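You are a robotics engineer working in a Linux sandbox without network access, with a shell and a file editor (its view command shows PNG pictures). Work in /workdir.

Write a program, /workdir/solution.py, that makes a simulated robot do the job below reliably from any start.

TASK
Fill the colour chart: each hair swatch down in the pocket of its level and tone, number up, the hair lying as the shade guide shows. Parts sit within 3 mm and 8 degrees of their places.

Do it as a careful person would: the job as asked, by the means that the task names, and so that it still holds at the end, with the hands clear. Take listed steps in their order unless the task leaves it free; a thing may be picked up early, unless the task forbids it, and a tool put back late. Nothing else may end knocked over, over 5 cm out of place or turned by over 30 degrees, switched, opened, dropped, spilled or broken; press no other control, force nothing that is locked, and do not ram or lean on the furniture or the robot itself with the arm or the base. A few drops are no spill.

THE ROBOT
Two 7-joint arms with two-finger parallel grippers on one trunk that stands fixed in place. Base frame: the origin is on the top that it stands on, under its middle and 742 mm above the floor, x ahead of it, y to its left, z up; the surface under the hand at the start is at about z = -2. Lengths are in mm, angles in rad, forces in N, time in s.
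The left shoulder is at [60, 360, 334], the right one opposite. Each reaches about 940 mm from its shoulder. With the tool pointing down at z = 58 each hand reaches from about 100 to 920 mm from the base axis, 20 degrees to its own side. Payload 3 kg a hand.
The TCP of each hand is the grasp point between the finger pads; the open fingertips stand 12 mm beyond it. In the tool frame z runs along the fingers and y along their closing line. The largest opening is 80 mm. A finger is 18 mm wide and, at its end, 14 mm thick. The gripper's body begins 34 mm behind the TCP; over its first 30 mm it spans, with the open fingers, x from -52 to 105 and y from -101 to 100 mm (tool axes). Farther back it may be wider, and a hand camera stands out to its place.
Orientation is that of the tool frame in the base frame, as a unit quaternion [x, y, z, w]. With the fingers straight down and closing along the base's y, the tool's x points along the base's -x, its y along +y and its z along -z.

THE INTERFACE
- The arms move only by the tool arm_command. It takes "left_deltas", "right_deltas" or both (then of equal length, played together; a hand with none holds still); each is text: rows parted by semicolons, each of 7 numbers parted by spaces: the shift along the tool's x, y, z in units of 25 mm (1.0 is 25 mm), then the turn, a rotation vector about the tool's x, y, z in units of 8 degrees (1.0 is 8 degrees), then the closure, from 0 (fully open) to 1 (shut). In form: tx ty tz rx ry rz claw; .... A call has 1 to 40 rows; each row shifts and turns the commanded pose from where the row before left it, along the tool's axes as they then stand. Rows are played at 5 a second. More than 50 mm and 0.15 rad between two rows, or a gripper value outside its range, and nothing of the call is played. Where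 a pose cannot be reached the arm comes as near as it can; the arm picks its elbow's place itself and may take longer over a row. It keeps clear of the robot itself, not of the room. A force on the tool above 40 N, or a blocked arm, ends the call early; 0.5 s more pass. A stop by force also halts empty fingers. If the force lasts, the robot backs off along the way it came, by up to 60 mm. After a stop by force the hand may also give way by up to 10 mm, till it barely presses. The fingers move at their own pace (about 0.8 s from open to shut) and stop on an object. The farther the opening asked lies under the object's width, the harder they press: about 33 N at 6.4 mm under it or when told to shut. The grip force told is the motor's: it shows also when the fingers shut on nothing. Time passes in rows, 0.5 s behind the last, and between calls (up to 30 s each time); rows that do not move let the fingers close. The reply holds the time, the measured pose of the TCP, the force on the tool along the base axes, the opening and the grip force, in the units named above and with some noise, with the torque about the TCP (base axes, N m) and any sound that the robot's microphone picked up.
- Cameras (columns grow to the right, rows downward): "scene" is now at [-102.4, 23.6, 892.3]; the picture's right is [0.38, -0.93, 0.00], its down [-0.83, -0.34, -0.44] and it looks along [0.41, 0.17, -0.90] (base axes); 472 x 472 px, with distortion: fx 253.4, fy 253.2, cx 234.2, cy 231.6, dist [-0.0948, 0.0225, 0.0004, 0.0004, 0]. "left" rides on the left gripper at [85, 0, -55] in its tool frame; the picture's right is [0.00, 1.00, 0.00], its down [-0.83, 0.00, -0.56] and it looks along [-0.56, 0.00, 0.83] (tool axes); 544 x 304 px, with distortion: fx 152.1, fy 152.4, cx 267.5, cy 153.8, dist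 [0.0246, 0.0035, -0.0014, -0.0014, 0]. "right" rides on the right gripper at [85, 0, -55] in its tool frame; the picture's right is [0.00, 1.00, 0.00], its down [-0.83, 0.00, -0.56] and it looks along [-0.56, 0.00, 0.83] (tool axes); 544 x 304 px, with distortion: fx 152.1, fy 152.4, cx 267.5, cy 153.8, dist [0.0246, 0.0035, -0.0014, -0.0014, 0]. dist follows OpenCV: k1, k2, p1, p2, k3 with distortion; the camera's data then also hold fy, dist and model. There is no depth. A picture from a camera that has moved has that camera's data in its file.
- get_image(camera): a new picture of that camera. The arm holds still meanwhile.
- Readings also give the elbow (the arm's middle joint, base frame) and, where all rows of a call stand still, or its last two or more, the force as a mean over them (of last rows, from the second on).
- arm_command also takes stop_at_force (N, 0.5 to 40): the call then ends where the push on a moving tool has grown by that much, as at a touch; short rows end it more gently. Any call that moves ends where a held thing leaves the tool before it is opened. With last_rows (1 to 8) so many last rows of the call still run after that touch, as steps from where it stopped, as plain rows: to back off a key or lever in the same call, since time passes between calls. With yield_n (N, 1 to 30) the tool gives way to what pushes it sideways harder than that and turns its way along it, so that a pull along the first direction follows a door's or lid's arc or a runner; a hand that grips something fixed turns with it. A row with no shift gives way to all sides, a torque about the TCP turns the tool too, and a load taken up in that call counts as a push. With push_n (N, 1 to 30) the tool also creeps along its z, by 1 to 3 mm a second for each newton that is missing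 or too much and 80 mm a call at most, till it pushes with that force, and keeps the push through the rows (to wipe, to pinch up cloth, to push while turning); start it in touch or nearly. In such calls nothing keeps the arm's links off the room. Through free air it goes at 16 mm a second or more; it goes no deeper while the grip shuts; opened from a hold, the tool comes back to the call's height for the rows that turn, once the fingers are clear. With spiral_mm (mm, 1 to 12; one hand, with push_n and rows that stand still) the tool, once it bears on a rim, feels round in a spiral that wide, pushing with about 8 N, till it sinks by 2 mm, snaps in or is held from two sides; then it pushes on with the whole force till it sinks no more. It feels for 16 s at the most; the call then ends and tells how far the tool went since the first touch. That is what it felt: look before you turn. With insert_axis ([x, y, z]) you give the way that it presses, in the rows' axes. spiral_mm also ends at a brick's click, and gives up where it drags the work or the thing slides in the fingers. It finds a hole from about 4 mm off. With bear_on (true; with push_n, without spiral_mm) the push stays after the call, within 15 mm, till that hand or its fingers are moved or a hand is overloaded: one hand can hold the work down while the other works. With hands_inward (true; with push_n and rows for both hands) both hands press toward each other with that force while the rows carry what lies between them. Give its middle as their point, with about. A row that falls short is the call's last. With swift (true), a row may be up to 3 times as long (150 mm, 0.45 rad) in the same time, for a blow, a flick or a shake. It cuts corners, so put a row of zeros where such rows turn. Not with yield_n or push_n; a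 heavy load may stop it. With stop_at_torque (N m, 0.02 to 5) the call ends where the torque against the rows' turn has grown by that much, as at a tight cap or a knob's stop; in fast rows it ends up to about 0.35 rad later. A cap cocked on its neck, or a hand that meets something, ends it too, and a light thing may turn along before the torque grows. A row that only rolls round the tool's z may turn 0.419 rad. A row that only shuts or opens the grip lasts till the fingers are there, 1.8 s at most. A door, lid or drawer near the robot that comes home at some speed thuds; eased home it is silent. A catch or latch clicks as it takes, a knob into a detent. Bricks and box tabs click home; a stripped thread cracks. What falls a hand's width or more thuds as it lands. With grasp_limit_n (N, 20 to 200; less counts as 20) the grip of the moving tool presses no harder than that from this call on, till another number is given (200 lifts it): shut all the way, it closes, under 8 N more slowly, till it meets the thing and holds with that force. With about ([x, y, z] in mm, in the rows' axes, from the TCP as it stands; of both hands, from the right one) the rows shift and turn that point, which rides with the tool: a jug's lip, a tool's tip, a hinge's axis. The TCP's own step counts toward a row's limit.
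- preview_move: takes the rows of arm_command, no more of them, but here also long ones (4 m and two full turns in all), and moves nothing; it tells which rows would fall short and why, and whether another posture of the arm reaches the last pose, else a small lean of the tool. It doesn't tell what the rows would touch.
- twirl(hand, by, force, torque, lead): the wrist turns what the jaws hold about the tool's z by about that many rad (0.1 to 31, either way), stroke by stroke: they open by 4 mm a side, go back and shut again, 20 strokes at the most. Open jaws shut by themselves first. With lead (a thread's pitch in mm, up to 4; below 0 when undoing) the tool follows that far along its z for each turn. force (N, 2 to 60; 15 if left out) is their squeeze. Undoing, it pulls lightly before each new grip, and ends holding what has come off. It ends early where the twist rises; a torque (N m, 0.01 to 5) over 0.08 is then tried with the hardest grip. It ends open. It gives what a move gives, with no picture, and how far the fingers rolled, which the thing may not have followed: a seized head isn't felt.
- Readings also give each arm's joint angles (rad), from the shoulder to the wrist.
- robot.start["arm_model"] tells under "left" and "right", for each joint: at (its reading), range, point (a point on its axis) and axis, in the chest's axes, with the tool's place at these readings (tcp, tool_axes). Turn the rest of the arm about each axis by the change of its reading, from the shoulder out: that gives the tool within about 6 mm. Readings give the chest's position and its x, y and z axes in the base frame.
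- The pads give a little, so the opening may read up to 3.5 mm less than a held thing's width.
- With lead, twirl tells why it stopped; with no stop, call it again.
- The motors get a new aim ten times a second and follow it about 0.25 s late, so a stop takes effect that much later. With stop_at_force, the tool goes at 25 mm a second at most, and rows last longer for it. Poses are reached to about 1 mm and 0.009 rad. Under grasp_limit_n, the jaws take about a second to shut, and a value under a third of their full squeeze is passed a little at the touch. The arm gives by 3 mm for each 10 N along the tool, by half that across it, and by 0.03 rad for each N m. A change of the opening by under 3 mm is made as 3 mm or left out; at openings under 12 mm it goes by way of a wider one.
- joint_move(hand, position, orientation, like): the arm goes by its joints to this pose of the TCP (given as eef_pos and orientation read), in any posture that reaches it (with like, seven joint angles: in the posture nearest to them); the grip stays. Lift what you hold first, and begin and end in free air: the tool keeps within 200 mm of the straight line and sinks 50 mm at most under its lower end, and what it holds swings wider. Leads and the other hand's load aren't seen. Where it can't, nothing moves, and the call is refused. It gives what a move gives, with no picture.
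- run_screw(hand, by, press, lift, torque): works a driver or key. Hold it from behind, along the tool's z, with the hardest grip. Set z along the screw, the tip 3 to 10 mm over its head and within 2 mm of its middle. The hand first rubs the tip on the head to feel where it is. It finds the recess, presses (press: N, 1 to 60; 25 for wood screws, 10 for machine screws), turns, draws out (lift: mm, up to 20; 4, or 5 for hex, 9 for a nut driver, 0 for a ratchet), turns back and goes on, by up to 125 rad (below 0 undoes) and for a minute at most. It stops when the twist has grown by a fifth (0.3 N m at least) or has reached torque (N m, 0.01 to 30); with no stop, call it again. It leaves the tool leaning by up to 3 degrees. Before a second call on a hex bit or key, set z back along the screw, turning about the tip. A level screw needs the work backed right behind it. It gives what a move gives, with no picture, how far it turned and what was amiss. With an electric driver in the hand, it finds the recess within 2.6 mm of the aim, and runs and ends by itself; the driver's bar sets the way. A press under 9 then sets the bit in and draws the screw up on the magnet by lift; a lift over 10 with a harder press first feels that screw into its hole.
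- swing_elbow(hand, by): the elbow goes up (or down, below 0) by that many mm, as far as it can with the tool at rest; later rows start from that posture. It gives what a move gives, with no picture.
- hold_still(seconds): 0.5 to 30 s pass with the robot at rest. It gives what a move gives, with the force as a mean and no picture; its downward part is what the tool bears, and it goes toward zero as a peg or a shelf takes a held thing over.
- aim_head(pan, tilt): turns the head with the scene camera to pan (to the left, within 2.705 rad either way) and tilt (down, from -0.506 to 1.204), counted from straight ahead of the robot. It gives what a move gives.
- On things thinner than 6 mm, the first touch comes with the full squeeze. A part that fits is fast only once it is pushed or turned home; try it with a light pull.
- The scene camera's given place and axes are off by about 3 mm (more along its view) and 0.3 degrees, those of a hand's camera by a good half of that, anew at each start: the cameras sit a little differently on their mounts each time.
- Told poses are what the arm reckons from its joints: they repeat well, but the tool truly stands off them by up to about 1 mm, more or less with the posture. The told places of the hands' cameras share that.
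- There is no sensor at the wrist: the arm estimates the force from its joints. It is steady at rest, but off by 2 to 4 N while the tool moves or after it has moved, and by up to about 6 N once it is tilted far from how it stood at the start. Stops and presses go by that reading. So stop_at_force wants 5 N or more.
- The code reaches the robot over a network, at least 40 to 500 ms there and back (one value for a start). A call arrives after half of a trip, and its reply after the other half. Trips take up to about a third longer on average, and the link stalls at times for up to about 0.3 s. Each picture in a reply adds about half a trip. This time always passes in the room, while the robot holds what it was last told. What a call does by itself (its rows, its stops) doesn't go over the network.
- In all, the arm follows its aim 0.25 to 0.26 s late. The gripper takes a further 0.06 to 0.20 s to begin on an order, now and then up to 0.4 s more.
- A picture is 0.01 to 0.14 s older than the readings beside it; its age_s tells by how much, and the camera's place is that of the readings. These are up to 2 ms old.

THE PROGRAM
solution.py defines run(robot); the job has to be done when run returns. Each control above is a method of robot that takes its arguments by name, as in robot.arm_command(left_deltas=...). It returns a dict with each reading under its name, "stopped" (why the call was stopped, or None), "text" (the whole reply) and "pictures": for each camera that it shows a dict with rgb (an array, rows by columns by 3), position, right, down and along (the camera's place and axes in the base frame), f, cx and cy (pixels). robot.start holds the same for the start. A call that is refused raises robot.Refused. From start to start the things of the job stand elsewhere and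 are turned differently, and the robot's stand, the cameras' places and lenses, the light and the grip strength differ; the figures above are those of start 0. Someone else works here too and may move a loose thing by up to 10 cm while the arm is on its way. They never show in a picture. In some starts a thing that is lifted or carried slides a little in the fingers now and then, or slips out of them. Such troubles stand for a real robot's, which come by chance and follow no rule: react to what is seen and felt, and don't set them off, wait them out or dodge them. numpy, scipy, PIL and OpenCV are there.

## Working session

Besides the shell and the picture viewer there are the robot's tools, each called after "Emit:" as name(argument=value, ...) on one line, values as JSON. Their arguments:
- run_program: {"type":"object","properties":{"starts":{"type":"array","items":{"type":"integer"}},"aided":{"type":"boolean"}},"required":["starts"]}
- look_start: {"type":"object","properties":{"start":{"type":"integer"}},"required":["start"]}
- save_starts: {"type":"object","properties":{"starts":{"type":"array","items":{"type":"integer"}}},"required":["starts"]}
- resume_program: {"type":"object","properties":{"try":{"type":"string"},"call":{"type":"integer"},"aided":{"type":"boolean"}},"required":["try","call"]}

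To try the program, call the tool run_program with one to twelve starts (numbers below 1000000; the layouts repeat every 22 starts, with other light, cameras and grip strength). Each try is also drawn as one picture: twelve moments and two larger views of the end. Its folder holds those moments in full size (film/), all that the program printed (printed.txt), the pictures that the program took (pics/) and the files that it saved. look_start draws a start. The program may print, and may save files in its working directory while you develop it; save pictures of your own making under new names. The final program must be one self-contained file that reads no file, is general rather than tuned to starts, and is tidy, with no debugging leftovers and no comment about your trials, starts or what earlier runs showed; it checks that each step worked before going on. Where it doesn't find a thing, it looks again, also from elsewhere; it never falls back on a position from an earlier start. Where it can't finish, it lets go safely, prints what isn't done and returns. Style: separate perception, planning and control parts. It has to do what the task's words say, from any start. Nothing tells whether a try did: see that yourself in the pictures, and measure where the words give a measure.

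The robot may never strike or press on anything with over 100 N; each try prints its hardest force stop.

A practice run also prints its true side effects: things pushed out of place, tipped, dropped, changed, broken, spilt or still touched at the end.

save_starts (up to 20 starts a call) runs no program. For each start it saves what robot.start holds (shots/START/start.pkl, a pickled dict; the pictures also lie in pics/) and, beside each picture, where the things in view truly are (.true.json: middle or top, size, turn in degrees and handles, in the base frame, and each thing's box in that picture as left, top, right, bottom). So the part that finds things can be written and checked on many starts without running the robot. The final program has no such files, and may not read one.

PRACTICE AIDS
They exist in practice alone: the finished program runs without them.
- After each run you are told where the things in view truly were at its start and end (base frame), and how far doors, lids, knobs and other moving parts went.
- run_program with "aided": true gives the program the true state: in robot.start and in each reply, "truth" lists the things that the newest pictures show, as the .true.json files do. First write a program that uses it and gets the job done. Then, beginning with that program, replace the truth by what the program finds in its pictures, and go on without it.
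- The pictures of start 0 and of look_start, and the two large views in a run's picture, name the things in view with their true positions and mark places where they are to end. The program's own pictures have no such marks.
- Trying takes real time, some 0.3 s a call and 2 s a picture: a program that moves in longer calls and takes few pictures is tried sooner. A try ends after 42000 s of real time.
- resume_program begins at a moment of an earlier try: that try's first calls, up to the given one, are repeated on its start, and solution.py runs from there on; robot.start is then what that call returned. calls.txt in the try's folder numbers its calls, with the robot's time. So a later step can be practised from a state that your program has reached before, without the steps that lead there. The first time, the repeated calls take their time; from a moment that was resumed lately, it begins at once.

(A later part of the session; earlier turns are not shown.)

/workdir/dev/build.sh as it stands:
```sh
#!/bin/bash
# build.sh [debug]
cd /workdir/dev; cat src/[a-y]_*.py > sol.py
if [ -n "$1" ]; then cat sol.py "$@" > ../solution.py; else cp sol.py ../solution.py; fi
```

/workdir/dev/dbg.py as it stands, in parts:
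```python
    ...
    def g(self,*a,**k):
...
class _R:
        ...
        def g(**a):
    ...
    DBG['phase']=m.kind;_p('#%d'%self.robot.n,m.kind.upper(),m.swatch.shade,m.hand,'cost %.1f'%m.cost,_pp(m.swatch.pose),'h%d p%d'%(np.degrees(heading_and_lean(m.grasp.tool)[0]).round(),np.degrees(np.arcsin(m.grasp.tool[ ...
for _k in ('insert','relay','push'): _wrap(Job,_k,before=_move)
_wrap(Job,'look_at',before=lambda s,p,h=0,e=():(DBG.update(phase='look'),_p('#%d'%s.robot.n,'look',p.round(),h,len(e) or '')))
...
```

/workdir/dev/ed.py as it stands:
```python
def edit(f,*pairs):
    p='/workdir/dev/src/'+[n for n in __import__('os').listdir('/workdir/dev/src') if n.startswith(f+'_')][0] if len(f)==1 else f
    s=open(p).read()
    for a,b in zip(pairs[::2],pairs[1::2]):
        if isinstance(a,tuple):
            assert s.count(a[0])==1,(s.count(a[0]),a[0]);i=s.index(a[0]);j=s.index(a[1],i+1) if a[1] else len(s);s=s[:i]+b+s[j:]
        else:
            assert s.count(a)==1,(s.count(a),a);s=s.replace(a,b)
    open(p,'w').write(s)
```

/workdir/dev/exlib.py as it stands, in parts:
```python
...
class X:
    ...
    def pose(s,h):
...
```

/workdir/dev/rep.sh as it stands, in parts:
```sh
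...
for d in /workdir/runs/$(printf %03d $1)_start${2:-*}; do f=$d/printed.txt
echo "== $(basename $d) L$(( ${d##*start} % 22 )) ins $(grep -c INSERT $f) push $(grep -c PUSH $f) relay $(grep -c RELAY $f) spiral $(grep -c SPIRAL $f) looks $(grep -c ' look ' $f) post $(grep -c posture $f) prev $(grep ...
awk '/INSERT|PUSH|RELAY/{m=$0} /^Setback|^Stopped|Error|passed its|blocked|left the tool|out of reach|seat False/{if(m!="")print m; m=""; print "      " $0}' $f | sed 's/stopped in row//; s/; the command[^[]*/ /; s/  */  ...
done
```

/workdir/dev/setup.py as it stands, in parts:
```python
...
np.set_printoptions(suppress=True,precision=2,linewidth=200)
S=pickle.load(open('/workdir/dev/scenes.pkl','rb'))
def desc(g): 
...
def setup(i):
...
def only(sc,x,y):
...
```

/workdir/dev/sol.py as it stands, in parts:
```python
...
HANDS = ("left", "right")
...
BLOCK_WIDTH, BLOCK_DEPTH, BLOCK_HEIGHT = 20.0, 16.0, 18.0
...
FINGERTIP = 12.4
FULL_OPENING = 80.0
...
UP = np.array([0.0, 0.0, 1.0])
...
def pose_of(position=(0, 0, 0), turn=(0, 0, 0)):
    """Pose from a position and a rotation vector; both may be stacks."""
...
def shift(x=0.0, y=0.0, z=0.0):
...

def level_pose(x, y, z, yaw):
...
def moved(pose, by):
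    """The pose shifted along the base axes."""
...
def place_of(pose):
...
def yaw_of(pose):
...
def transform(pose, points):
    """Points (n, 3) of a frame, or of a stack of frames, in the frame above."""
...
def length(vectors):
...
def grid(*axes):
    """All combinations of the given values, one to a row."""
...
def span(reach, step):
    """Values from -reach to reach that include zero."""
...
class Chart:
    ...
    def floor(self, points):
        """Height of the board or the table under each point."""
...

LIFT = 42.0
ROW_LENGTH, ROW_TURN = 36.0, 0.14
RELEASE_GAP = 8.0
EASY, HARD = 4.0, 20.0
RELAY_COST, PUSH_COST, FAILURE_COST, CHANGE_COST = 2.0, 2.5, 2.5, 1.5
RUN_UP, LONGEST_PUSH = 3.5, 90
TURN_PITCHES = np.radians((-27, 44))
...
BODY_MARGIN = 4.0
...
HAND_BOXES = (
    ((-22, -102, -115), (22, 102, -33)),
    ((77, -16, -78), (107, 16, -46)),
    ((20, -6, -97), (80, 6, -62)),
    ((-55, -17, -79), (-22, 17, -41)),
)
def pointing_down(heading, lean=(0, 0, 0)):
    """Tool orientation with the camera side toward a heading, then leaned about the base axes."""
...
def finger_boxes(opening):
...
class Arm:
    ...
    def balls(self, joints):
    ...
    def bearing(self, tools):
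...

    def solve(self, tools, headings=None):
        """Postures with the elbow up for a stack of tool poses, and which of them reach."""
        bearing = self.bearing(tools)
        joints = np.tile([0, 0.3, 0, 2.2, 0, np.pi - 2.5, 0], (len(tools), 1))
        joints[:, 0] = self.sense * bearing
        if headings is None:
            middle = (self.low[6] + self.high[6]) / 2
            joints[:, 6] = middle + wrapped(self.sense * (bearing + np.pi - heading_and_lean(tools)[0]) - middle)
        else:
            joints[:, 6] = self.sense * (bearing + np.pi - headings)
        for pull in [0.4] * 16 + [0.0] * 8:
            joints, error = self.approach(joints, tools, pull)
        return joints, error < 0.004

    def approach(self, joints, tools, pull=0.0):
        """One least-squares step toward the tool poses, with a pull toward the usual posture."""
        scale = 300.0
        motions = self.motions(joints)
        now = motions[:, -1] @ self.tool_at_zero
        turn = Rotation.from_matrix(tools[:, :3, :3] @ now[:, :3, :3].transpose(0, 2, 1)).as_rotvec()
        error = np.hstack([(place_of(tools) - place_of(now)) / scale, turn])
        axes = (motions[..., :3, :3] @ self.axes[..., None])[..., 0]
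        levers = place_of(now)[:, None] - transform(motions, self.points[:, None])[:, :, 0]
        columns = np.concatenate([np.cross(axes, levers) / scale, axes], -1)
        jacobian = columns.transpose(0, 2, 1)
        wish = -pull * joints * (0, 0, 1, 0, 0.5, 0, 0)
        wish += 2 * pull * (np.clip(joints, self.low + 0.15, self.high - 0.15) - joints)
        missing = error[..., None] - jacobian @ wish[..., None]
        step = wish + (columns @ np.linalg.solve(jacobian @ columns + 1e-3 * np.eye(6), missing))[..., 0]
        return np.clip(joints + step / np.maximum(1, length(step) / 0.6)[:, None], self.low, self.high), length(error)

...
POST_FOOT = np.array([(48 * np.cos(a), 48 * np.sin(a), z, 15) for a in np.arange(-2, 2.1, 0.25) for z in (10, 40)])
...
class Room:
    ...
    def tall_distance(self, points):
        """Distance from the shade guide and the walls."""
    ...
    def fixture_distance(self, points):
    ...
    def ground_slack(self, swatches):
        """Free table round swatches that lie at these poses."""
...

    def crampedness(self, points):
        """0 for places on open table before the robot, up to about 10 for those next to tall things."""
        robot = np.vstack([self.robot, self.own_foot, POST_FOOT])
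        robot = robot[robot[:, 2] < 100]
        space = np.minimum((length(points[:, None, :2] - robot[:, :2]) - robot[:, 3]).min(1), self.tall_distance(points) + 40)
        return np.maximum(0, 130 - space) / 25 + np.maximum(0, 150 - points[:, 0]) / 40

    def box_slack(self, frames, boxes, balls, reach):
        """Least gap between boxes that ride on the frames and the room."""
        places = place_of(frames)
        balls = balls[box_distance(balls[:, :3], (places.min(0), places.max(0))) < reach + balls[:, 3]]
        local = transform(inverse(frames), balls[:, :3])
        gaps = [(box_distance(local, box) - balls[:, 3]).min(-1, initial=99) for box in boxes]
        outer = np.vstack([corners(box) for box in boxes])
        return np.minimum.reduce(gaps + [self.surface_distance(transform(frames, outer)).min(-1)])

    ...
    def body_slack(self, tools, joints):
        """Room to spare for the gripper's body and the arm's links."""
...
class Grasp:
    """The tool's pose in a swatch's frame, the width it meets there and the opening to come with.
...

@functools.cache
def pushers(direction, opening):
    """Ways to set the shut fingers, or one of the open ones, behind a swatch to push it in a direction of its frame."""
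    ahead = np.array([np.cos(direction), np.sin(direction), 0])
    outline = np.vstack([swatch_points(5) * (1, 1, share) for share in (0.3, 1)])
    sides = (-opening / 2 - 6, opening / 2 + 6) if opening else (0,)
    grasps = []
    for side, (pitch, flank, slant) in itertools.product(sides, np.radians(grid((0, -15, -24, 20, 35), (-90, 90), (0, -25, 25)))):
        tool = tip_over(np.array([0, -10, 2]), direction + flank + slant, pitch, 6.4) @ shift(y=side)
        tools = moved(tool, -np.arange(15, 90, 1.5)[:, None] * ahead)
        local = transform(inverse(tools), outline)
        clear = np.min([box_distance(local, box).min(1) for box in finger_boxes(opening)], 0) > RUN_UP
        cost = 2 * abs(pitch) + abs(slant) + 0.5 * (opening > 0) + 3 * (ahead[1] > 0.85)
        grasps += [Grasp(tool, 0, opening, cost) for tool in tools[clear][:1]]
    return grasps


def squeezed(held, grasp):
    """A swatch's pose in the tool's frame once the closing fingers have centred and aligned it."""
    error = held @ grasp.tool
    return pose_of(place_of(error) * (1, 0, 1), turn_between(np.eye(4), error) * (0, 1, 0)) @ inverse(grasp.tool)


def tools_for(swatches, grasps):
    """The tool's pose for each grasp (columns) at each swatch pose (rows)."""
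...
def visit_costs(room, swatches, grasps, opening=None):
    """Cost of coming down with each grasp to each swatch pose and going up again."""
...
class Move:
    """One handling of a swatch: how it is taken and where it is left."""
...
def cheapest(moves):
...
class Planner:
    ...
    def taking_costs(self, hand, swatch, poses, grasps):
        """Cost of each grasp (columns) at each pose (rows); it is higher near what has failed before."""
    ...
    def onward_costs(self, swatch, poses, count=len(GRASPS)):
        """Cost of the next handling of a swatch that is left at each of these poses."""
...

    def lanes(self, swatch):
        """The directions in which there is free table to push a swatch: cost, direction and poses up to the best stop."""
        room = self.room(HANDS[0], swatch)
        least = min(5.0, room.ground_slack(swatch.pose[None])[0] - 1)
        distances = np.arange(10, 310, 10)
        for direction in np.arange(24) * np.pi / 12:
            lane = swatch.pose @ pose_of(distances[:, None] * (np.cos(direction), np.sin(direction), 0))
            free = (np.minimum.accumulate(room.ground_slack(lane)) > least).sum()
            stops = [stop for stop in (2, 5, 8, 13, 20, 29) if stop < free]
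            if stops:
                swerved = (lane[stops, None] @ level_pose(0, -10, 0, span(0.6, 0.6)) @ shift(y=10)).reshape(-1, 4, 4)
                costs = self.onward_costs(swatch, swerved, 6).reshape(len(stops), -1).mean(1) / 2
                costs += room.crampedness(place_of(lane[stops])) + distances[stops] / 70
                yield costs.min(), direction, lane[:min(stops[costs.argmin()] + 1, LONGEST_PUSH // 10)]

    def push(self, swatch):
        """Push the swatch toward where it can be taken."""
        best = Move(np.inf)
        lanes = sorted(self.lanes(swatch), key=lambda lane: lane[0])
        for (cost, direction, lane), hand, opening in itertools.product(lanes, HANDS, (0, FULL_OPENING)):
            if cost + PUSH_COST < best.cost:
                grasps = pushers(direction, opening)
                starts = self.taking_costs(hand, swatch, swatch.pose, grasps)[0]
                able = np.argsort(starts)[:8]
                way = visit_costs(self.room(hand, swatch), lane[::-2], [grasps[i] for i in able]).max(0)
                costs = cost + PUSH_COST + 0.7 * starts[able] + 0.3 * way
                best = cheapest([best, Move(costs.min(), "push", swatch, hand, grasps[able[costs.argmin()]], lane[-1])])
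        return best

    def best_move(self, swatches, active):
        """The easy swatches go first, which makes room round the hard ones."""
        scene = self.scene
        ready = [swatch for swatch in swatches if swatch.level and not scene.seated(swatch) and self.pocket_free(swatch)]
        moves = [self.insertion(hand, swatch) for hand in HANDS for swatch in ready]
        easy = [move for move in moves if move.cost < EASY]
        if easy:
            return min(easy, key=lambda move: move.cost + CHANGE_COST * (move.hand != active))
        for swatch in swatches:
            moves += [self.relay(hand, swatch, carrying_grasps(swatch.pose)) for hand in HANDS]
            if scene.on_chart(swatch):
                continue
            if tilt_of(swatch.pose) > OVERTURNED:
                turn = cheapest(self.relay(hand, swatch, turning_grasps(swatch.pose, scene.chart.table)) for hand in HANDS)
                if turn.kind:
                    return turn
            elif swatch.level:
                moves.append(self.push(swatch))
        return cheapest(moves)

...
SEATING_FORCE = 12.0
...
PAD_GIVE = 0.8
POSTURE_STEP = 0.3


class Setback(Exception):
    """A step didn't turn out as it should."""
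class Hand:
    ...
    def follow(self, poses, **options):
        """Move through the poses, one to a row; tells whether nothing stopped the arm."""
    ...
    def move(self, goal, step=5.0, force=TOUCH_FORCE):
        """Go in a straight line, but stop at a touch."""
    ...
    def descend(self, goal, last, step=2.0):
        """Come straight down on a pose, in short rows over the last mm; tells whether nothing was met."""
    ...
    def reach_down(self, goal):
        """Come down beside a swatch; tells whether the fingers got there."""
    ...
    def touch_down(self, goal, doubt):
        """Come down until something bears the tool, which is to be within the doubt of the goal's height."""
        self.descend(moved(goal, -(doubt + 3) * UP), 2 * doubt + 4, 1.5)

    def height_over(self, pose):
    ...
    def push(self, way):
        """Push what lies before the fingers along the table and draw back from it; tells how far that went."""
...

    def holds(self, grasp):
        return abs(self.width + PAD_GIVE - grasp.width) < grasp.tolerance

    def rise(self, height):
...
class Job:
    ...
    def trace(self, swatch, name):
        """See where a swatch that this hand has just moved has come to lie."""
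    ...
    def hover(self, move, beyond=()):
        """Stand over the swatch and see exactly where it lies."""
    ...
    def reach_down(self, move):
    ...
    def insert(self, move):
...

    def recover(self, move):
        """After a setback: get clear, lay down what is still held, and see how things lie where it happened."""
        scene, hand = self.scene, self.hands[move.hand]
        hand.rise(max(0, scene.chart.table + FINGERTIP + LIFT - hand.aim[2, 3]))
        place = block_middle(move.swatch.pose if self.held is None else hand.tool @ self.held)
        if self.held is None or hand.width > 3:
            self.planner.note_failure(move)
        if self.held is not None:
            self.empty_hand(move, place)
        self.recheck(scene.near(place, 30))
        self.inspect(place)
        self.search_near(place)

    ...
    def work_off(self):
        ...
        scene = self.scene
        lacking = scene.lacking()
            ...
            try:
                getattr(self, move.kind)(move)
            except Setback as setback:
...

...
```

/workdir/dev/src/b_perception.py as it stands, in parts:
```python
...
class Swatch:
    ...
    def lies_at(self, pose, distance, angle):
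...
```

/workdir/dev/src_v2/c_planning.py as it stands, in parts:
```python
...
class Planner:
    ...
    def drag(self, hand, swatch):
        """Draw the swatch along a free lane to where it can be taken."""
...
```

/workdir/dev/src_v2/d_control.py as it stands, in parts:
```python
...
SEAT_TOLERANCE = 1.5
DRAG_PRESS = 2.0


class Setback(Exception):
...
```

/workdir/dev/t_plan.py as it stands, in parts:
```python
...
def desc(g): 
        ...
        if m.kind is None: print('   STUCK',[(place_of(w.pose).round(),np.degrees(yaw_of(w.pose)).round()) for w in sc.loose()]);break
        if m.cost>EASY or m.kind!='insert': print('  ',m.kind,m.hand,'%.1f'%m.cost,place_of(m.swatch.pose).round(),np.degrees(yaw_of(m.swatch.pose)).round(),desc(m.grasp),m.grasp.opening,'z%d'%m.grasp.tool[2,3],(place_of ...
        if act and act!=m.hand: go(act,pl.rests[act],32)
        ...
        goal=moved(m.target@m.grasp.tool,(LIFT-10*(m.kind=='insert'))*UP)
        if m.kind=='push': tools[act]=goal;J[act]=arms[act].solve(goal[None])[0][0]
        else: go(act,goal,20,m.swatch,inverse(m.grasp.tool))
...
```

```bash
cd /workdir/runs; for s in 4 16 21; do grep -B2 '^R drag' 015_start$s/printed.txt | grep -v '^--\|posture\|^R push' | sed 's/.*STOP #[0-9]* stopped in row \([0-9]*\)[^[]*\[[^]]*\]/S\1/' | awk '/^S/{s=s" "$1$2$3$4; next}{sub(/R drag /,"");sub(/dir.tool /,"t");sub(/dir.sw /,"s");print $0, s; s=""}'; done | sed 's/STOPPED//; s/ok dz//' | sort | cut -c1-150
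```

```text
pos side -1 p-26 t26 s-157  -0.1 -0.3 went 69 moved 70 1 turn 1 tilt 0 0 F -5 8   S13[0.6,-2.1,2.4]
pos side -1 p-35 t89 s168  0.1 0.0 went 14 moved 16 -5 turn 2 tilt 0 0 F -1 6   S12[-0.3,1.8,3.2] S5[-0.1,1.1,6.5]
pos side -1 p0 t-171 s-29  -0.2 -0.4 went 17 moved 16 -1 turn 0 tilt 0 0 F 1 4   S13[0.9,-3.3,0.4] S6[0.8,0.0,4.5]
pos side -1 p0 t41 s-46  0.0 -0.1 went 68 moved 68 0 turn 0 tilt 0 0 F -1 7   S14[1.4,-2.6,2.0]
pos side -1 p15 t-79 s-117  0.1 -0.5 went 1 moved 0 0 turn -2 tilt 0 0 F -1 2   S11[-0.2,-1.5,0.1] S2[-0.1,-1.3,2.4]
pos side -1 p30 t-8 s115  0.3 -0.5 went 68 moved 68 -1 turn 0 tilt 0 0 F -1 4   S13[-0.1,-2.2,0.3]
pos side -1 p30 t163 s-46  0.1 -0.3 went 70 moved 69 0 turn 0 tilt 0 0 F -2 10   S13[2.2,1.2,1.5]
pos side -1 p44 t0 s77  0.6 0.5 went 69 moved 69 0 turn 0 tilt 0 0 F -1 3   S13[0.3,-0.3,-1.9]
pos side 0 p-26 t-68 s125  0.5 0.3 went 69 moved 68 0 turn 6 tilt 0 0 F -1 8   S13[-3.0,-2.6,2.6]
pos side 0 p-26 t35 s149  0.2 0.2 went 63 moved 62 1 turn 0 tilt 0 0 F -0 6   S13[-2.4,1.1,2.3] S15[-1.5,1.2,5.8]
pos side 0 p-26 t38 s-144  -0.1 -0.2 went 69 moved 70 0 turn 2 tilt 0 0 F -2 7   S11[0.3,-0.3,1.5]
pos side 0 p0 t106 s22  0.3 0.2 went 70 moved 68 -1 turn 0 tilt 0 0 F -2 6   S12[-0.1,-0.1,0.2]
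pos side 0 p0 t160 s58  0.2 0.0 went 13 moved 12 0 turn 0 tilt 0 0 F -2 4   S11[0.4,-1.6,0.5] S5[-1.1,-1.2,4.5]
pos side 0 p0 t35 s104  0.3 0.3 went 68 moved 69 0 turn 0 tilt 0 0 F -1 6   S13[-0.3,0.1,1.0]
pos side 0 p0 t68 s159  0.4 0.3 went 15 moved 13 0 turn 0 tilt 0 0 F 0 4   S11[-0.5,0.3,-0.1] S5[-0.7,-1.3,4.0]
pos side 0 p15 t119 s-138  0.4 0.4 went 70 moved 71 1 turn 0 tilt 0 0 F -2 6   S13[0.6,-0.5,0.6]
pos side 0 p30 t-1 s-107  0.1 0.1 went 42 moved 49 1 turn 0 tilt 1 0 F 1 4   S13[0.2,-1.6,-1.0] S11[0.8,-2.4,3.9]
pos side 0 p30 t114 s91  1.3 0.6 went 68 moved 65 -1 turn 0 tilt 0 0 F -4 5   S12[-1.4,-0.6,-1.2]
pos side 0 p30 t21 s149  0.6 0.5 went 69 moved 70 0 turn 0 tilt 0 0 F -4 7   S12[0.8,-0.2,-0.4]
pos side 0 p44 t-29 s148  0.8 0.5 went 67 moved 68 0 turn 0 tilt 0 0 F -1 4   S13[-0.5,-0.2,-1.5]
pos side 0 p44 t-37 s8  0.4 0.2 went 68 moved 68 0 turn 0 tilt 0 0 F -4 6   S13[-0.7,-1.4,0.6]
pos side 0 p44 t-63 s-89  0.9 0.4 went 68 moved 69 0 turn -1 tilt 0 0 F -1 4   S12[-0.1,0.5,-0.3]
pos side 0 p44 t75 s-49  -0.2 0.0 went 69 moved 70 -2 turn -9 tilt 0 0 F -1 5   S13[1.6,-1.3,0.1]
pos side 1 p-15 t60 s-110  0.6 0.4 went 69 moved 69 0 turn 0 tilt 0 0 F -5 2   S11[0.1,1.7,0.4]
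pos side 1 p-35 t-98 s64  0.5 -0.1 went 32 moved 33 0 turn 0 tilt 0 0 F -0 -0   S13[-0.6,0.7,3.5] S9[0.2,0.0,-0.1]
pos side 1 p0 t-134 s148  0.4 0.5 went 69 moved 69 0 turn 1 tilt 0 0 F -4 4   S11[0.6,-0.3,-1.0]
pos side 1 p0 t-150 s24  0.5 0.6 went 40 moved 40 0 turn 0 tilt 0 0 F 0 5   S13[-0.8,0.4,0.9] S10[-1.0,0.0,4.7]
pos side 1 p0 t-54 s140  0.4 0.1 went 68 moved 68 1 turn 0 tilt 0 0 F -4 8   S12[-0.8,0.3,-0.9]
pos side 1 p0 t108 s-98  0.3 0.2 went 69 moved 69 0 turn 0 tilt 0 0 F -1 3   S13[0.4,-0.2,0.1]
pos side 1 p0 t151 s-39  0.3 -0.3 went 69 moved 69 1 turn 0 tilt 0 0 F -3 5   S13[-1.3,0.9,-0.9]
pos side 1 p15 t3 s-121  0.7 0.5 went 27 moved 31 1 turn 0 tilt 0 0 F -1 -3   S13[-0.2,0.3,-2.9] S8[-1.0,2.1,-2.8]
pos side 1 p15 t58 s172  -0.1 -0.2 went 68 moved 69 0 turn 0 tilt 0 0 F -3 6   S13[-0.4,0.2,1.4]
pos side 1 p15 t71 s128  0.3 -0.1 went 37 moved 38 2 turn -4 tilt 0 0 F 1 1   S12[-0.6,-0.5,-1.1] S10[-1.6,-1.7,1.4]
pos side 1 p30 t-139 s57  -0.0 -0.5 went 69 moved 69 -1 turn 0 tilt 0 0 F -4 7   S14[2.0,-1.5,-2.8]
pos side 1 p30 t-149 s30  0.4 -0.1 went 64 moved 65 0 turn 0 tilt 0 0 F 1 4   S13[-1.6,1.1,-0.8] S15[0.0,1.0,3.5]
pos side 1 p30 t-71 s141  -0.5 -0.6 went 50 moved 52 0 turn 0 tilt 0 0 F -2 4   S13[-0.5,-1.5,0.1] S13[0.6,-2.4,4.1]
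pos side 1 p44 t150 s9  0.4 0.1 went 69 moved 68 -1 turn 0 tilt 0 0 F -4 5   S12[-0.8,0.2,-2.0]
pos side 1 p44 t172 s9  0.3 0.3 went 2 moved 1 -1 turn 0 tilt 0 0 F -2 -0   S12[-2.0,-0.2,-0.2] S3[-2.2,-1.6,-0.4]
push side -1 p0 t-37 s-53  0.3 -0.2 went 68 moved 68 0 turn 0 tilt 0 0 F -3 8   S13[-1.1,-0.3,1.3]
push side -1 p0 t-98 s-174  0.5 0.0 went 68 moved 68 1 turn 0 tilt 0 0 F -3 8   S13[-0.5,0.6,-0.6]
push side -1 p30 t115 s-133  0.5 0.0 went 37 moved 42 1 turn 0 tilt 0 0 F 2 0   S11[0.6,-1.7,8.0] S10[-0.1,-2.0,0.4]
push side -1 p44 t143 s-123  0.0 -0.6 went 69 moved 69 2 turn 0 tilt 0 0 F -2 11   S11[0.2,-1.1,1.2]
push side -1 p44 t144 s175  -0.1 -0.6 went 68 moved 68 0 turn 0 tilt 0 0 F -2 9   S13[0.8,-2.5,1.4]
push side 0 p-15 t-130 s-150  0.0 0.2 went 66 moved 67 0 turn 0 tilt 0 0 F 0 -0   S13[-1.7,0.0,0.4] S14[0.3,0.3,-0.1]
push side 0 p-26 t32 s175  0.3 0.2 went 4 moved 8 1 turn 0 tilt 0 0 F -0 1   S13[-1.4,0.8,-0.4] S3[-0.3,0.9,1.3]
push side 0 p0 t-12 s96  0.4 0.6 went 16 moved 18 0 turn 0 tilt 0 0 F 1 -1   S13[0.1,-0.6,1.9] S6[-0.6,-0.3,-1.0]
push side 0 p0 t-77 s-2  0.5 0.2 went 35 moved 34 -1 turn 0 tilt 0 0 F -2 0   S13[-1.1,0.8,2.4] S10[-0.6,-1.8,0.2]
push side 0 p0 t-98 s-148  0.5 0.5 went 15 moved 19 0 turn 0 tilt 0 0 F 1 0   S11[0.5,-0.4,-1.0] S5[-0.8,0.9,0.5]
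push side 0 p0 t35 s61  0.3 0.1 went 69 moved 68 0 turn 0 tilt 0 0 F -3 7   S13[-1.2,1.2,0.6]
push side 0 p30 t59 s163  0.5 0.4 went 68 moved 69 0 turn 0 tilt 0 0 F -4 8   S13[1.7,0.0,0.1]
push side 0 p44 t-22 s-118  0.8 0.5 went 67 moved 68 0 turn 0 tilt 0 0 F -5 8   S11[-1.6,-1.4,-1.2]
push side 0 p44 t-30 s59  0.8 0.5 went 68 moved 67 0 turn 0 tilt 0 0 F -4 8   S13[1.2,0.2,-1.2]
push side 0 p44 t-34 s100  0.4 0.1 went 68 moved 68 -3 turn -2 tilt 0 0 F -5 7   S13[1.5,-2.4,-0.6]
push side 0 p44 t125 s-31  0.7 0.9 went 6 moved 11 0 turn 0 tilt 0 0 F -1 -2   S12[-0.1,0.7,-1.7] S3[-1.9,0.0,-2.2]
push side 1 p-15 t-160 s-68  0.0 -0.4 went 71 moved 70 1 turn 0 tilt 0 0 F -4 8   S13[-1.4,0.0,1.2]
push side 1 p-15 t-87 s97  0.2 -0.3 went 70 moved 69 -1 turn 0 tilt 0 0 F -4 7   S13[0.8,1.1,-1.0]
push side 1 p-15 t7 s-107  -0.1 -0.5 went 70 moved 69 0 turn 0 tilt 0 0 F -2 11   S13[-1.0,-0.3,0.2]
push side 1 p-35 t102 s-117  0.0 -0.4 went 71 moved 70 1 turn 0 tilt 0 0 F -3 6   S13[-2.4,0.3,3.2]
push side 1 p0 t-150 s73  -0.3 -0.5 went 59 moved 60 0 turn 0 tilt 0 0 F 0 1   S12[0.9,-0.4,1.4] S15[0.9,-1.9,1.0]
push side 1 p0 t-170 s35  0.4 0.1 went 69 moved 69 2 turn 0 tilt 0 0 F -3 9   S12[0.6,-0.5,-0.2]
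push side 1 p0 t-2 s-166  0.2 -0.3 went 69 moved 69 0 turn 0 tilt 0 0 F -4 8   S13[0.6,-2.6,1.2]
push side 1 p0 t-22 s-64  0.6 -0.0 went 9 moved 14 0 turn 0 tilt 0 0 F 2 1   S13[-1.2,0.2,-1.0] S4[-1.6,-1.4,0.9]
push side 1 p0 t-39 s-11  0.3 0.3 went 68 moved 68 0 turn 0 tilt 0 0 F -2 8   S12[1.0,0.0,1.5]
push side 1 p15 t-9 s177  0.3 -0.1 went 35 moved 34 1 turn 2 tilt 0 0 F 0 -1   S13[1.1,-0.9,-0.2] S9[0.6,-0.9,-1.0]
push side 1 p15 t166 s138  0.5 -0.1 went 70 moved 68 1 turn 0 tilt 0 0 F -3 7   S12[-1.5,-0.2,0.7]
push side 1 p15 t8 s-73  0.4 -0.2 went 68 moved 68 1 turn 0 tilt 0 0 F -2 7   S13[0.2,-1.0,-0.7]
push side 1 p30 t114 s153  0.3 -0.0 went 69 moved 68 1 turn 0 tilt 0 0 F -4 7   S13[-1.0,1.4,-0.5]
push side 1 p44 t-159 s-58  0.2 -0.5 went 69 moved 69 -1 turn 0 tilt 0 0 F -2 8   S13[0.7,-2.5,-0.4]
push side 1 p44 t-79 s79  0.3 -0.3 went 68 moved 67 2 turn -2 tilt 0 0 F -4 7   S12[1.5,-2.3,1.4]
push side 1 p44 t23 s-161  -0.1 -0.7 went 68 moved 67 0 turn 0 tilt 0 0 F -2 8   S13[1.2,-1.8,2.0]
```

```bash
cd /workdir/dev; cat > /tmp/e6.py <<'EOF'
import sys; sys.path.insert(0,'/workdir/dev')
from ed import edit
edit('c','RELAY_COST, PUSH_COST, FAILURE_COST, CHANGE_COST = 2.0, 2.5, 2.5, 1.5','RELAY_COST, PUSH_COST, DRAG_COST, FAILURE_COST, CHANGE_COST = 2.0, 2.5, 7.0, 2.5, 1.5',
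'LONGEST_PUSH = 3.5','LONGEST_SLIDE = 3.5',
'''    sides = (-opening / 2 - 6, opening / 2 + 6) if opening else (0,)
    grasps = []
    for side, (pitch, flank, slant) in itertools.product(sides, np.radians(grid((0, -15, -24, 20, 35), (-90, 90), (0, -25, 25)))):
''','''    angles = np.radians(grid((0, -15, -24, 20, 35), (-90, 90), (0, -25, 25)))
    grasps = []
    for side, (pitch, flank, slant) in itertools.product(finger_offsets(opening), angles):
''',
'@functools.cache\ndef pushers(','''def finger_offsets(opening):
    return (-opening / 2 - 6, opening / 2 + 6) if opening else (0,)


@functools.cache
def pushers(''',
'def squeezed(','''@functools.cache
def draggers(direction, opening):
    """Ways to set a fingertip on top of the block, a little behind its middle, to draw it in a direction."""
    point = np.array([-3 * np.cos(direction), -3 * np.sin(direction), BLOCK_HEIGHT])
    angles = np.radians(grid(range(0, 360, 20), (0, -15, 15, -26, 30, -35, 44)))
    tools = moved(pointing_down(angles[:, 0]), point) @ pose_of(turn=angles[:, 1:] * (0, 1, 0))
    return [Grasp(tool @ shift(9 * np.sign(pitch), side, -FINGERTIP), 0, opening, 2 * abs(pitch) + 0.5 * (opening > 0))
            for side in finger_offsets(opening) for tool, pitch in zip(tools, angles[:, 1])]


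def squeezed(''',
('    def crampedness(','    def box_slack('),'''    def open_ground(self):
        """Places on the table, before the robot, that are far from everything tall."""
        points = transform(self.chart.pose, grid(span(440, 20), span(320, 20), [1]))
        robot = np.vstack([self.robot, self.own_foot, POST_FOOT])
        robot = robot[robot[:, 2] < 100]
        space = np.minimum((length(points[:, None, :2] - robot[:, :2]) - robot[:, 3]).min(1), self.tall_distance(points))
        return points[(space > 110) & (self.fixture_distance(points) > 30) & (self.chart.floor(points) == self.chart.table) & (points[:, 0] > 150)]

'''),
('    def lanes(','    def best_move('),'''    def lanes(self, swatch):
        """The directions in which there is free table to slide a swatch: cost, direction and the poses on the way."""
        room = self.room(HANDS[0], swatch)
        least = min(5.0, room.ground_slack(swatch.pose[None])[0] - 1)
        distances, open_ground = np.arange(10, 210, 10), room.open_ground()
        for direction in np.arange(24) * np.pi / 12:
            lane = swatch.pose @ pose_of(distances[:, None] * (np.cos(direction), np.sin(direction), 0))
            free = (np.minimum.accumulate(room.ground_slack(lane)) > least).sum()
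            stops = [stop for stop in (2, 5, 8, 13, 19) if stop < free]
            if stops:
                swerved = (lane[stops, None] @ level_pose(0, -10, 0, span(0.6, 0.6)) @ shift(y=10)).reshape(-1, 4, 4)
                costs = self.onward_costs(swatch, swerved, 6).reshape(len(stops), -1).mean(1) / 2
                costs += length(place_of(lane[stops, None]) - open_ground).min(1) / 20 + distances[stops] / 70
                yield costs.min(), direction, lane[:min(stops[costs.argmin()] + 1, LONGEST_SLIDE // 10)]

    def slide(self, swatch):
        """Push the swatch, or else draw it by its top, toward where it can be taken."""
        best = Move(np.inf)
        lanes = sorted(self.lanes(swatch), key=lambda lane: lane[0])
        means = (("push", pushers, PUSH_COST), ("drag", draggers, DRAG_COST))
        for (cost, direction, lane), (kind, ways, extra), hand, opening in itertools.product(lanes, means, HANDS, (0, FULL_OPENING)):
            if cost + extra < best.cost:
                grasps = ways(direction, opening)
                starts = self.taking_costs(hand, swatch, swatch.pose, grasps)[0]
                able = np.argsort(starts)[:8]
                way = visit_costs(self.room(hand, swatch), lane[::-2], [grasps[i] for i in able]).max(0)
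                costs = cost + extra + 0.7 * starts[able] + 0.3 * way
                best = cheapest([best, Move(costs.min(), kind, swatch, hand, grasps[able[costs.argmin()]], lane[-1])])
        return best

''','moves.append(self.push(swatch))','moves.append(self.slide(swatch))')
edit('d','    def holds(self','''    def drag(self, way):
        """Press lightly on what the fingertip touches and take it along; tells how far that went."""
        start = place_of(self.tool)
        self.follow([moved(self.aim, -DRAG_PRESS * UP)])
        self.move(moved(self.aim, way), 4.0, SEATING_FORCE)
        return (place_of(self.tool) - start) * (1, 1, 0)

    def holds(self''','POSTURE_STEP = 0.3\n','DRAG_PRESS = 2.0\nPOSTURE_STEP = 0.3\n',
'''        """Come down until something bears the tool, which is to be within the doubt of the goal's height."""
        self.descend(moved(goal, -(doubt + 3) * UP), 2 * doubt + 4, 1.5)
''','''        """Come down until something bears the tool; tells whether that was within the doubt of the goal's height."""
        return not self.descend(moved(goal, -(doubt + 3) * UP), 2 * doubt + 4, 1.5) and self.height_over(goal) < doubt
''')
edit('e',('    def push(self','    def recover('),'''    def slide(self, move):
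        hand, swatch = self.hands[move.hand], move.swatch
        way = place_of(move.target) - place_of(swatch.pose)
        self.hover(move, [move.target @ move.grasp.tool])
        start = swatch.pose
        if move.kind == "push":
            self.reach_down(move)
            swatch.pose = moved(start, hand.push(way))
        elif hand.touch_down(start @ move.grasp.tool, 5):
            swatch.pose = moved(start, hand.drag(way))
        hand.rise(LIFT)
        self.trace(swatch, move.hand)
        if any(other.lies_at(start, 15, 0.3) for other in self.scene.swatches):
            raise Setback(f"{swatch} hardly moved")

''',
"getattr(self, move.kind)(move)","""{"insert": self.insert, "relay": self.relay, "push": self.slide, "drag": self.slide}[move.kind](move)""")
edit('/workdir/dev/dbg.py',"('insert','relay','push')","('insert','relay','slide')")
edit('/workdir/dev/t_plan.py',"if m.kind=='push': tools","if m.kind in('push','drag'): tools")
edit('/workdir/dev/rep.sh','push $(grep -c PUSH $f)','push $(grep -c PUSH $f) drag $(grep -c DRAG $f)','INSERT|PUSH','INSERT|DRAG|PUSH')
EOF
python /tmp/e6.py; ./build.sh dbg.py
cat > t_why2.py <<'EOF'
from setup import *
for L,x,y,want in ((20,81,254,4),(0,55,216,-22),(15,170,358,-70)):
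  sc,pl=setup(L);sw=only(sc,x,y);d=round((np.radians(want)-yaw_of(sw.pose))/(np.pi/12))%24*np.pi/12
  room=pl.room('right',sw);arm=room.arm;G=pushers(d,80.);T=tools_for(sw.pose,G)[0];q,ok=arm.solve(T);b=room.body_slack(T,q)
  hs=room.box_slack(T,HAND_BOXES,np.vstack([room.things,room.robot,room.own_foot]),190)-BODY_MARGIN
  for i in np.argsort(-np.minimum(hs,0)*10-b)[:3]:
    B=arm.balls(q[i:i+1])[0];g=length(B[:,None]-room.robot[:,:3])-room.robot[:,3]-arm.radii[:,None];k,j=np.unravel_index(g.argmin(),g.shape)
    print(L,desc(G[i]),'hand %.0f body %.0f'%(hs[i],b[i]),q[i],'ball',k,arm.links[k],B[k].round(),room.robot[j].round())
EOF
python t_why2.py
```

```text
20 h-15 pitch -15 hand -0 body -34 [ 1.75  0.69 -0.03  2.11 -0.02  0.08  0.1 ] ball 10 4 [ -2.  35. 389.] [-56.   0. 380.  41.]
20 h-15 pitch -24 hand 7 body -46 [ 1.79  0.71 -0.06  2.18  0.01 -0.17  0.09] ball 10 4 [ -7.  26. 371.] [-52.   0. 360.  41.]
20 h-40 pitch -24 hand -5 body -47 [ 1.92  0.71 -0.3   2.24  0.04 -0.15  0.48] ball 11 4 [-54.  30. 291.] [-40.   0. 300.  41.]
0 h170 pitch 35 hand 3 body -44 [ 2.55  0.91 -0.79  2.28 -0.08 -0.06 -1.77] ball 13 4 [ -8.  51. 175.] [-16.   0. 180.  41.]
0 h40 pitch -15 hand 5 body -50 [ 1.81  0.69 -0.06  2.11 -0.03  0.08  0.18] ball 10 4 [-20.  32. 390.] [-56.   0. 380.  41.]
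0 h15 pitch -24 hand 4 body -54 [ 2.    0.71 -0.34  2.26  0.05 -0.15  0.54] ball 9 4 [-21.  -2. 431.] [-64.   0. 420.  41.]
15 h115 pitch 35 hand -2 body -15 [1.23 1.36 0.16 0.65 0.1  1.67 0.47] ball 14 4 [194. 345. 247.] [ 60. 360. 255.  95.]
15 h-115 pitch -24 hand -1 body -44 [ 1.25  1.45  0.25  0.55  0.15  1.24 -1.85] ball 14 4 [165. 352. 238.] [ 60. 360. 225.  95.]
15 h-90 pitch -24 hand -3 body -27 [ 1.23  1.14  0.12  1.09  0.24  1.18 -2.35] ball 14 4 [176. 322. 243.] [ 60. 360. 255.  95.]  File "/tmp/e6.py", line 68
    ''','moves.append(self.push(swatch))','moves.append(self.slide(swatch))')
                                                                            ^
SyntaxError: unmatched ')'
```

```bash
cd /workdir/dev; python - <<'EOF'
s=open('/tmp/e6.py').read().replace("> 150)]\n\n'''),","> 150)]\n\n''',");open('/tmp/e6.py','w').write(s)
EOF
python /tmp/e6.py; cat > /tmp/e7.py <<'EOF'
import sys; sys.path.insert(0,'/workdir/dev')
from ed import edit
edit('c','''        wish = -pull * joints * (0, 0, 1, 0, 0.5, 0, 0)
''','''        wish = -pull * joints * (0, 0, 1, 0, 0.5, 0, 0)
        wish[:, 2] += pull * self.elbow_swing(tools)
''','    def solve(self','''    def elbow_swing(self, tools):
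        """The turn of the upper arm that keeps the elbow before the post when the arm reaches across."""
        side = np.sign(self.shoulder[1])
        return SW[0] * self.sense * side * np.interp(-side * self.bearing(tools), (SW[1], SW[2]), (0, 1))

    def solve(self''','LIFT = 42.0\n','LIFT = 42.0\nSW = [0.0, 1.1, 1.7]\n')
EOF
python /tmp/e7.py; ./build.sh dbg.py; sed -i 's/^for L,x,y,want/SW[0]=float(sys.argv[1])\nfor L,x,y,want/; s/\[:3\]:/[:2]:/' t_why2.py; for k in -0.8 0.6 1.0; do echo $k; python t_why2.py $k; done
```

```text
-0.8
20 h-15 pitch -15 hand -0 body -47 [ 1.63  0.69  0.04  2.1  -0.34  0.09  0.35] ball 11 4 [-48.  34. 317.] [-44.   0. 320.  41.]
20 h-15 pitch -24 hand 7 body -54 [ 1.78  0.71 -0.02  2.18  0.22 -0.17 -0.09] ball 10 4 [-16.  25. 371.] [-52.   0. 360.  41.]
0 h-10 pitch -24 hand 1 body -43 [ 1.85  0.64 -0.26  2.15 -1.03  0.2   1.91] ball 14 4 [ 14.  44. 187.] [-16.   0. 180.  41.]
0 h40 pitch -15 hand 5 body -47 [ 1.69  0.69  0.02  2.1  -0.37  0.1   0.44] ball 11 4 [-63.  28. 317.] [-44.   0. 320.  41.]
15 h115 pitch 35 hand -2 body -13 [ 1.18  1.38  0.29  0.65 -0.03  1.67  0.51] ball 14 4 [195. 342. 247.] [ 60. 360. 255.  95.]
15 h-90 pitch -24 hand -3 body -18 [ 1.08  1.18  0.36  1.1  -0.01  1.17 -2.24] ball 14 4 [182. 311. 242.] [ 60. 360. 255.  95.]
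0.6
20 h-15 pitch -24 hand 7 body -43 [ 1.79  0.71 -0.09  2.18 -0.15 -0.17  0.24] ball 11 4 [-69.  24. 297.] [-40.   0. 300.  41.]
20 h-15 pitch -15 hand -0 body -49 [ 1.82  0.69 -0.08  2.11  0.2   0.08 -0.07] ball 10 4 [-19.  33. 388.] [-56.   0. 380.  41.]
0 h170 pitch 35 hand 3 body -44 [ 2.55  0.91 -0.79  2.28 -0.09 -0.06 -1.76] ball 13 4 [ -8.  51. 176.] [-16.   0. 180.  41.]
0 h15 pitch -24 hand 4 body -53 [ 2.    0.71 -0.36  2.26 -0.07 -0.15  0.64] ball 11 4 [-62.  14. 290.] [-40.   0. 300.  41.]
15 h115 pitch 35 hand -2 body -16 [1.27 1.36 0.05 0.65 0.21 1.67 0.44] ball 14 4 [193. 347. 247.] [ 60. 360. 255.  95.]
15 h-115 pitch -24 hand -1 body -47 [ 1.3   1.44  0.12  0.55  0.3   1.25 -1.88] ball 14 4 [162. 355. 239.] [ 60. 360. 225.  95.]
1.0
20 h-15 pitch -24 hand 7 body -51 [ 1.79  0.71 -0.11  2.18 -0.24 -0.17  0.33] ball 11 4 [-62.  20. 295.] [-40.   0. 300.  41.]
20 h-15 pitch -15 hand -0 body -64 [ 1.89  0.7  -0.12  2.1   0.39  0.1  -0.21] ball 9 4 [-35.  10. 444.] [-68.   0. 440.  41.]
0 h170 pitch 35 hand 3 body -45 [ 2.54  0.9  -0.79  2.28 -0.11 -0.06 -1.74] ball 10 4 [-102.  -20.  349.] [-52.   0. 360.  41.]
0 h40 pitch -24 hand 12 body -55 [ 1.87  0.71 -0.15  2.18 -0.22 -0.16  0.39] ball 10 4 [-17.  24. 373.] [-52.   0. 360.  41.]
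15 h115 pitch 35 hand -2 body -17 [ 1.3   1.36 -0.03  0.66  0.28  1.68  0.42] ball 14 4 [192. 349. 247.] [ 60. 360. 255.  95.]
15 h-115 pitch -24 hand -1 body -49 [ 1.33  1.44  0.02  0.55  0.41  1.25 -1.91] ball 14 4 [160. 357. 239.] [ 60. 360. 225.  95.]
```

```bash
cd /workdir/dev; cat > /tmp/e7.py <<'EOF'
import sys; sys.path.insert(0,'/workdir/dev')
from ed import edit
edit('c','''        wish[:, 2] += pull * self.elbow_swing(tools)
''','',('    def elbow_swing','    def solve(self'),'','SW = [0.0, 1.1, 1.7]\n','')
EOF
python /tmp/e7.py; ./build.sh dbg.py; sed -i '/^SW/d' t_why2.py; sed -i "s/,'intr',pl.room(m.hand).intrusion((m.swatch.pose@m.grasp.tool)\[None\]))/,'INTR'*int(pl.room(m.hand).intrusion((m.swatch.pose@m.grasp.tool)[None])[0]>0))/; s/place_of(m.swatch.pose).round(),np.deg/place_of(m.swatch.pose)[:2].round(),np.deg/; s/place_of(m.swatch.pose)).round()/place_of(m.swatch.pose))[:2].round()/" t_plan.py; export OMP_NUM_THREADS=1; time (python t_plan.py 20 0 9 > /tmp/p1 2>&1 & python t_plan.py 15 14 >/tmp/p2 2>&1; wait); cat /tmp/p1 /tmp/p2 | sed 's/\.0 / /g; s/\. / /g; s/\.\]/]/g; s/  */ /g'
```

```text
 push right 6 [127 234] 127 h150 pitch -24 80 z16 [89 11] 
 push right 3.6 [219 244] 145 h135 pitch 0 80 z14 [30 5] 
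 push right 8.1 [189 323] 78 h130 pitch 35 80 z17 [ 5 -90] 
 relay right 3.9 [192 245] 58 h-90 pitch 0 32 z18 [169 -63] 
 push left 22.3 [497 -31] -143 h-30 pitch 0 0 z14 [-11 89] 
 push right 9.8 [486 63] -152 h-15 pitch -15 80 z16 [-20 88] 
 push right 6.3 [466 144] -156 h-15 pitch -15 0 z16 [-14 89] 
 STUCK [(array([ 81., 254., -3]), np.float64(-71.0))]
L 20 moves 22 rows [897] 117s
 relay left 4.2 [117 -80] 20 h-90 pitch -24 32 z21 [145 77] 
 push left 6.9 [270 388] 174 h90 pitch 35 80 z17 [60 -6] 
 drag left 14.8 [ 76 -15] 123 h0 pitch 44 80 z33 [ 67 -60] 
 push left 4.4 [143 -75] 123 h180 pitch -15 0 z16 [50 33] 
 drag right 15.7 [ 55 216] -127 h-100 pitch 44 0 z33 [ 72 -54] 
 ROUTE True right [ 356.05 -268.49 494 ] [ 54.04 216.2 73.17] 9.1s
L 0 moves 21 rows [868] 65s
 relay left 5.2 [ 97 -222] 126 h-90 pitch -24 32 z21 [134 44] 
 high carry 98.0
 push right 6.6 [ 82 191] 173 h115 pitch -15 80 z16 [ 89 -11] 
 push left 7.5 [475 -56] -8 h-165 pitch 0 0 z14 [ 11 -89] 
 push left 5.6 [ 487 -145] 2 h180 pitch 0 0 z14 [ 3 -90] 
 push right 10.3 [195 320] 172 h-25 pitch 35 80 z17 [-13 -89] 
 drag left 17.8 [ 59 -64] -7 h180 pitch 44 0 z33 [ 55 -71] INTR
 push left 4.7 [ 115 -135] -7 h60 pitch 0 80 z14 [ 48 -36] 
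L 9 moves 23 rows [1058] 66s
Counter({'insert': 47, 'elbow': 15, 'push': 13, 'relay': 3, 'drag': 3, None: 1})
 push left 5.4 [ 118 -106] 153 h35 pitch 20 80 z16 [ 33 -50] 
 push right 5.7 [ 527 -266] -18 h-165 pitch 0 0 z14 [ -5 -90] 
 push left 5.7 [ 252 -368] 20 h75 pitch -24 80 z16 [60 5] 
 push right 7.5 [110 85] -172 h-145 pitch -24 0 z16 [ 56 -22] 
 push left 4.9 [173 68] -171 h180 pitch 0 0 z14 [-5 30] 
 push right 4.2 [175 102] 153 h15 pitch 0 80 z14 [ 6 29] 
 push right 7.5 [ 38 -171] 124 h135 pitch 35 80 z17 [ 88 -17] 
 push left 9.4 [527 73] 20 h165 pitch 0 80 z14 [-8 90] 
 drag right 12.5 [170 358] 112 h-100 pitch -35 80 z33 [ 34 -83] 
 push right 4.7 [204 274] 112 h90 pitch 0 80 z14 [ 22 -56] 
 push left 22.6 [542 -34] -2 h-15 pitch 20 80 z16 [-18 -57] 
 push left 18.7 [517 -94] 4 h180 pitch 0 0 z14 [ 5 -60] 
 push left 6.2 [ 517 -155] -0 h160 pitch 0 80 z14 [-64 -63] 
L 15 moves 29 rows [1192] 136s
 relay left 3.2 [137 -79] 58 h-90 pitch -12 32 z20 [59 82] 
 push right 4.1 [288 374] 121 h150 pitch -15 80 z16 [30 1] 
 push right 7.8 [108 100] -126 h-165 pitch -15 80 z16 [ 84 -32] 
 push right 8.3 [451 26] -8 h150 pitch 0 80 z14 [-55 -71] 
 push left 5.8 [403 -42] -0 h125 pitch 0 80 z14 [-46 -78] 
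 drag left 12.2 [485 69] 127 h20 pitch -15 0 z32 [13 89] 
 relay right 3.7 [478 133] -123 h-90 pitch 0 32 z23 [ 39 108] 
 relay right 3.7 [478 133] -123 h-90 pitch 0 32 z23 [ 39 108] 
 relay right 3.7 [478 133] -123 h-90 pitch 0 32 z23 [ 39 108] 
 relay right 3.7 [478 133] -123 h-90 pitch 0 32 z23 [ 39 108] 
 relay right 3.7 [478 133] -123 h-90 pitch 0 32 z23 [ 39 108] 
 relay right 3.7 [478 133] -123 h-90 pitch 0 32 z23 [ 39 108] 
 relay right 3.7 [478 133] -123 h-90 pitch 0 32 z23 [ 39 108] 
 relay right 3.7 [478 133] -123 h-90 pitch 0 32 z23 [ 39 108] 
 relay right 3.7 [478 133] -123 h-90 pitch 0 32 z23 [ 39 108] 
 relay right 3.7 [478 133] -123 h-90 pitch 0 32 z23 [ 39 108] 
 relay right 3.7 [478 133] -123 h-90 pitch 0 32 z23 [ 39 108] 
L 14 moves 39 rows [1522] 96s
Counter({'insert': 39, 'elbow': 19, 'push': 16, 'relay': 12, 'drag': 2})
real	4m8.847s
user	7m53.250s
sys	0m5.724s
```

```bash
cd /workdir/dev; cat > t_why3.py <<'EOF'
from setup import *
L,x,y=map(int,sys.argv[1:4]);sc,pl=setup(L);sw=only(sc,x,y)
A=grid(range(0,360,10),(-35,-26,-15,0,15,30,44,52),(-24,-12,0,12,24),(-1,0,1));a=np.radians(A)
T=moved(pointing_down(a[:,0]),place_of(sw.pose)+18*UP)@pose_of(turn=a[:,1:2]*(0,1,0))@pose_of(turn=a[:,2:3]*(1,0,0))@pose_of(np.c_[9*np.sign(A[:,1]),46*A[:,3],0*A[:,0]-FINGERTIP])
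for h in HANDS:
    room=pl.room(h,sw);arm=room.arm
    hs=room.box_slack(T,HAND_BOXES,np.vstack([room.things,room.robot,room.own_foot]),190)-BODY_MARGIN
    fs=np.where(A[:,3]==0,*[room.box_slack(T,finger_boxes(o),np.vstack([room.things,room.robot,room.own_foot]),190) for o in (0,80)])
    I=np.flatnonzero((hs>-2)&(fs>0));q,ok=arm.solve(T[I]);b=room.body_slack(T[I],q);T2=moved(T[I],LIFT*UP);q2,ok2=arm.solve(T2);b2=room.body_slack(T2,q2)
    print(h,len(I),ok.sum())
    for sel in (ok,ok&(A[I,2]==0)):
      for i in np.argsort(-np.where(sel,b,-99))[:4]:
        B=arm.balls(q[i:i+1])[0];g=length(B[:,None]-room.robot[:,:3])-room.robot[:,3]-arm.radii[:,None];k,j=np.unravel_index(g.argmin(),g.shape)
        print('  ',A[I[i]],'fing %.0f hand %.0f body %.0f up %d %.0f'%(fs[I[i]],hs[I[i]],b[i],ok2[i],b2[i]),q[i],'ball',k,'%.0f'%g.min())
print(arm.low,arm.high)
EOF
python t_why3.py 20 81 254
```

```text
left 22 22
   [130.  52.   0.  -1.] fing 1 hand 9 body 9 up 1 9 [ 1.23  0.28  0.08  2.91  0.43  0.85 -0.  ] ball 14 27
   [70. 44. 12.  1.] fing 0 hand 8 body 8 up 0 9 [ 1.35  0.25 -0.07  2.96 -0.36  0.72 -0.2 ] ball 18 62
   [130.  44. -12.  -1.] fing 0 hand 6 body 6 up 0 6 [1.43 0.25 0.07 2.97 0.34 0.72 0.2 ] ball 14 26
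   [140.  44. -12.  -1.] fing 0 hand 4 body 4 up 0 5 [1.33 0.25 0.08 2.96 0.43 0.72 0.2 ] ball 14 24
   [130.  52.   0.  -1.] fing 1 hand 9 body 9 up 1 9 [ 1.23  0.28  0.08  2.91  0.43  0.85 -0.  ] ball 14 27
   [80. 52.  0.  1.] fing 1 hand 4 body 4 up 1 4 [ 1.44  0.28 -0.07  2.91 -0.37  0.85  0.  ] ball 18 29
   [140.  52.   0.  -1.] fing 1 hand 3 body 3 up 1 3 [ 1.13  0.28  0.09  2.92  0.52  0.85 -0.01] ball 14 47
   [120.  52.   0.  -1.] fing 1 hand 2 body 2 up 1 2 [ 1.33  0.28  0.07  2.91  0.35  0.85 -0.  ] ball 14 15
right 22 4
   [130.  52.   0.  -1.] fing 1 hand 9 body 5 up 1 9 [ 0.67  1.06  0.59  2.17 -1.02 -0.44 -3.47] ball 14 5
   [140.  52.   0.  -1.] fing 1 hand 3 body 3 up 1 3 [ 0.36  1.22  1.02  2.28  0.14 -0.1   1.43] ball 13 42
   [150.  52. -12.  -1.] fing 2 hand 3 body 3 up 1 4 [ 0.36  1.26  0.96  2.3  -0.13 -0.22  1.53] ball 14 13
   [150.  52. -24.   0.] fing 0 hand 3 body -7 up 1 -1 [ 0.5   1.23  0.82  2.21 -0.43 -0.46  1.88] ball 14 -7
   [130.  52.   0.  -1.] fing 1 hand 9 body 5 up 1 9 [ 0.67  1.06  0.59  2.17 -1.02 -0.44 -3.47] ball 14 5
   [140.  52.   0.  -1.] fing 1 hand 3 body 3 up 1 3 [ 0.36  1.22  1.02  2.28  0.14 -0.1   1.43] ball 13 42
   [60. 52.  0.  1.] fing 1 hand 1 body -92 up 0 -86 [ 2.28  1.02 -0.62  2.29  0.36 -0.52 -2.47] ball 10 -92
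   [50. 52. 12.  1.] fing 2 hand 2 body -93 up 0 -82 [ 2.18  1.01 -0.56  2.3   0.29 -0.52 -2.37] ball 9 -93
[-2.8  -1.67 -2.8   0.16 -2.8  -0.52 -3.59] [2.8  1.67 2.8  2.98 2.8  3.06 2.02]
```

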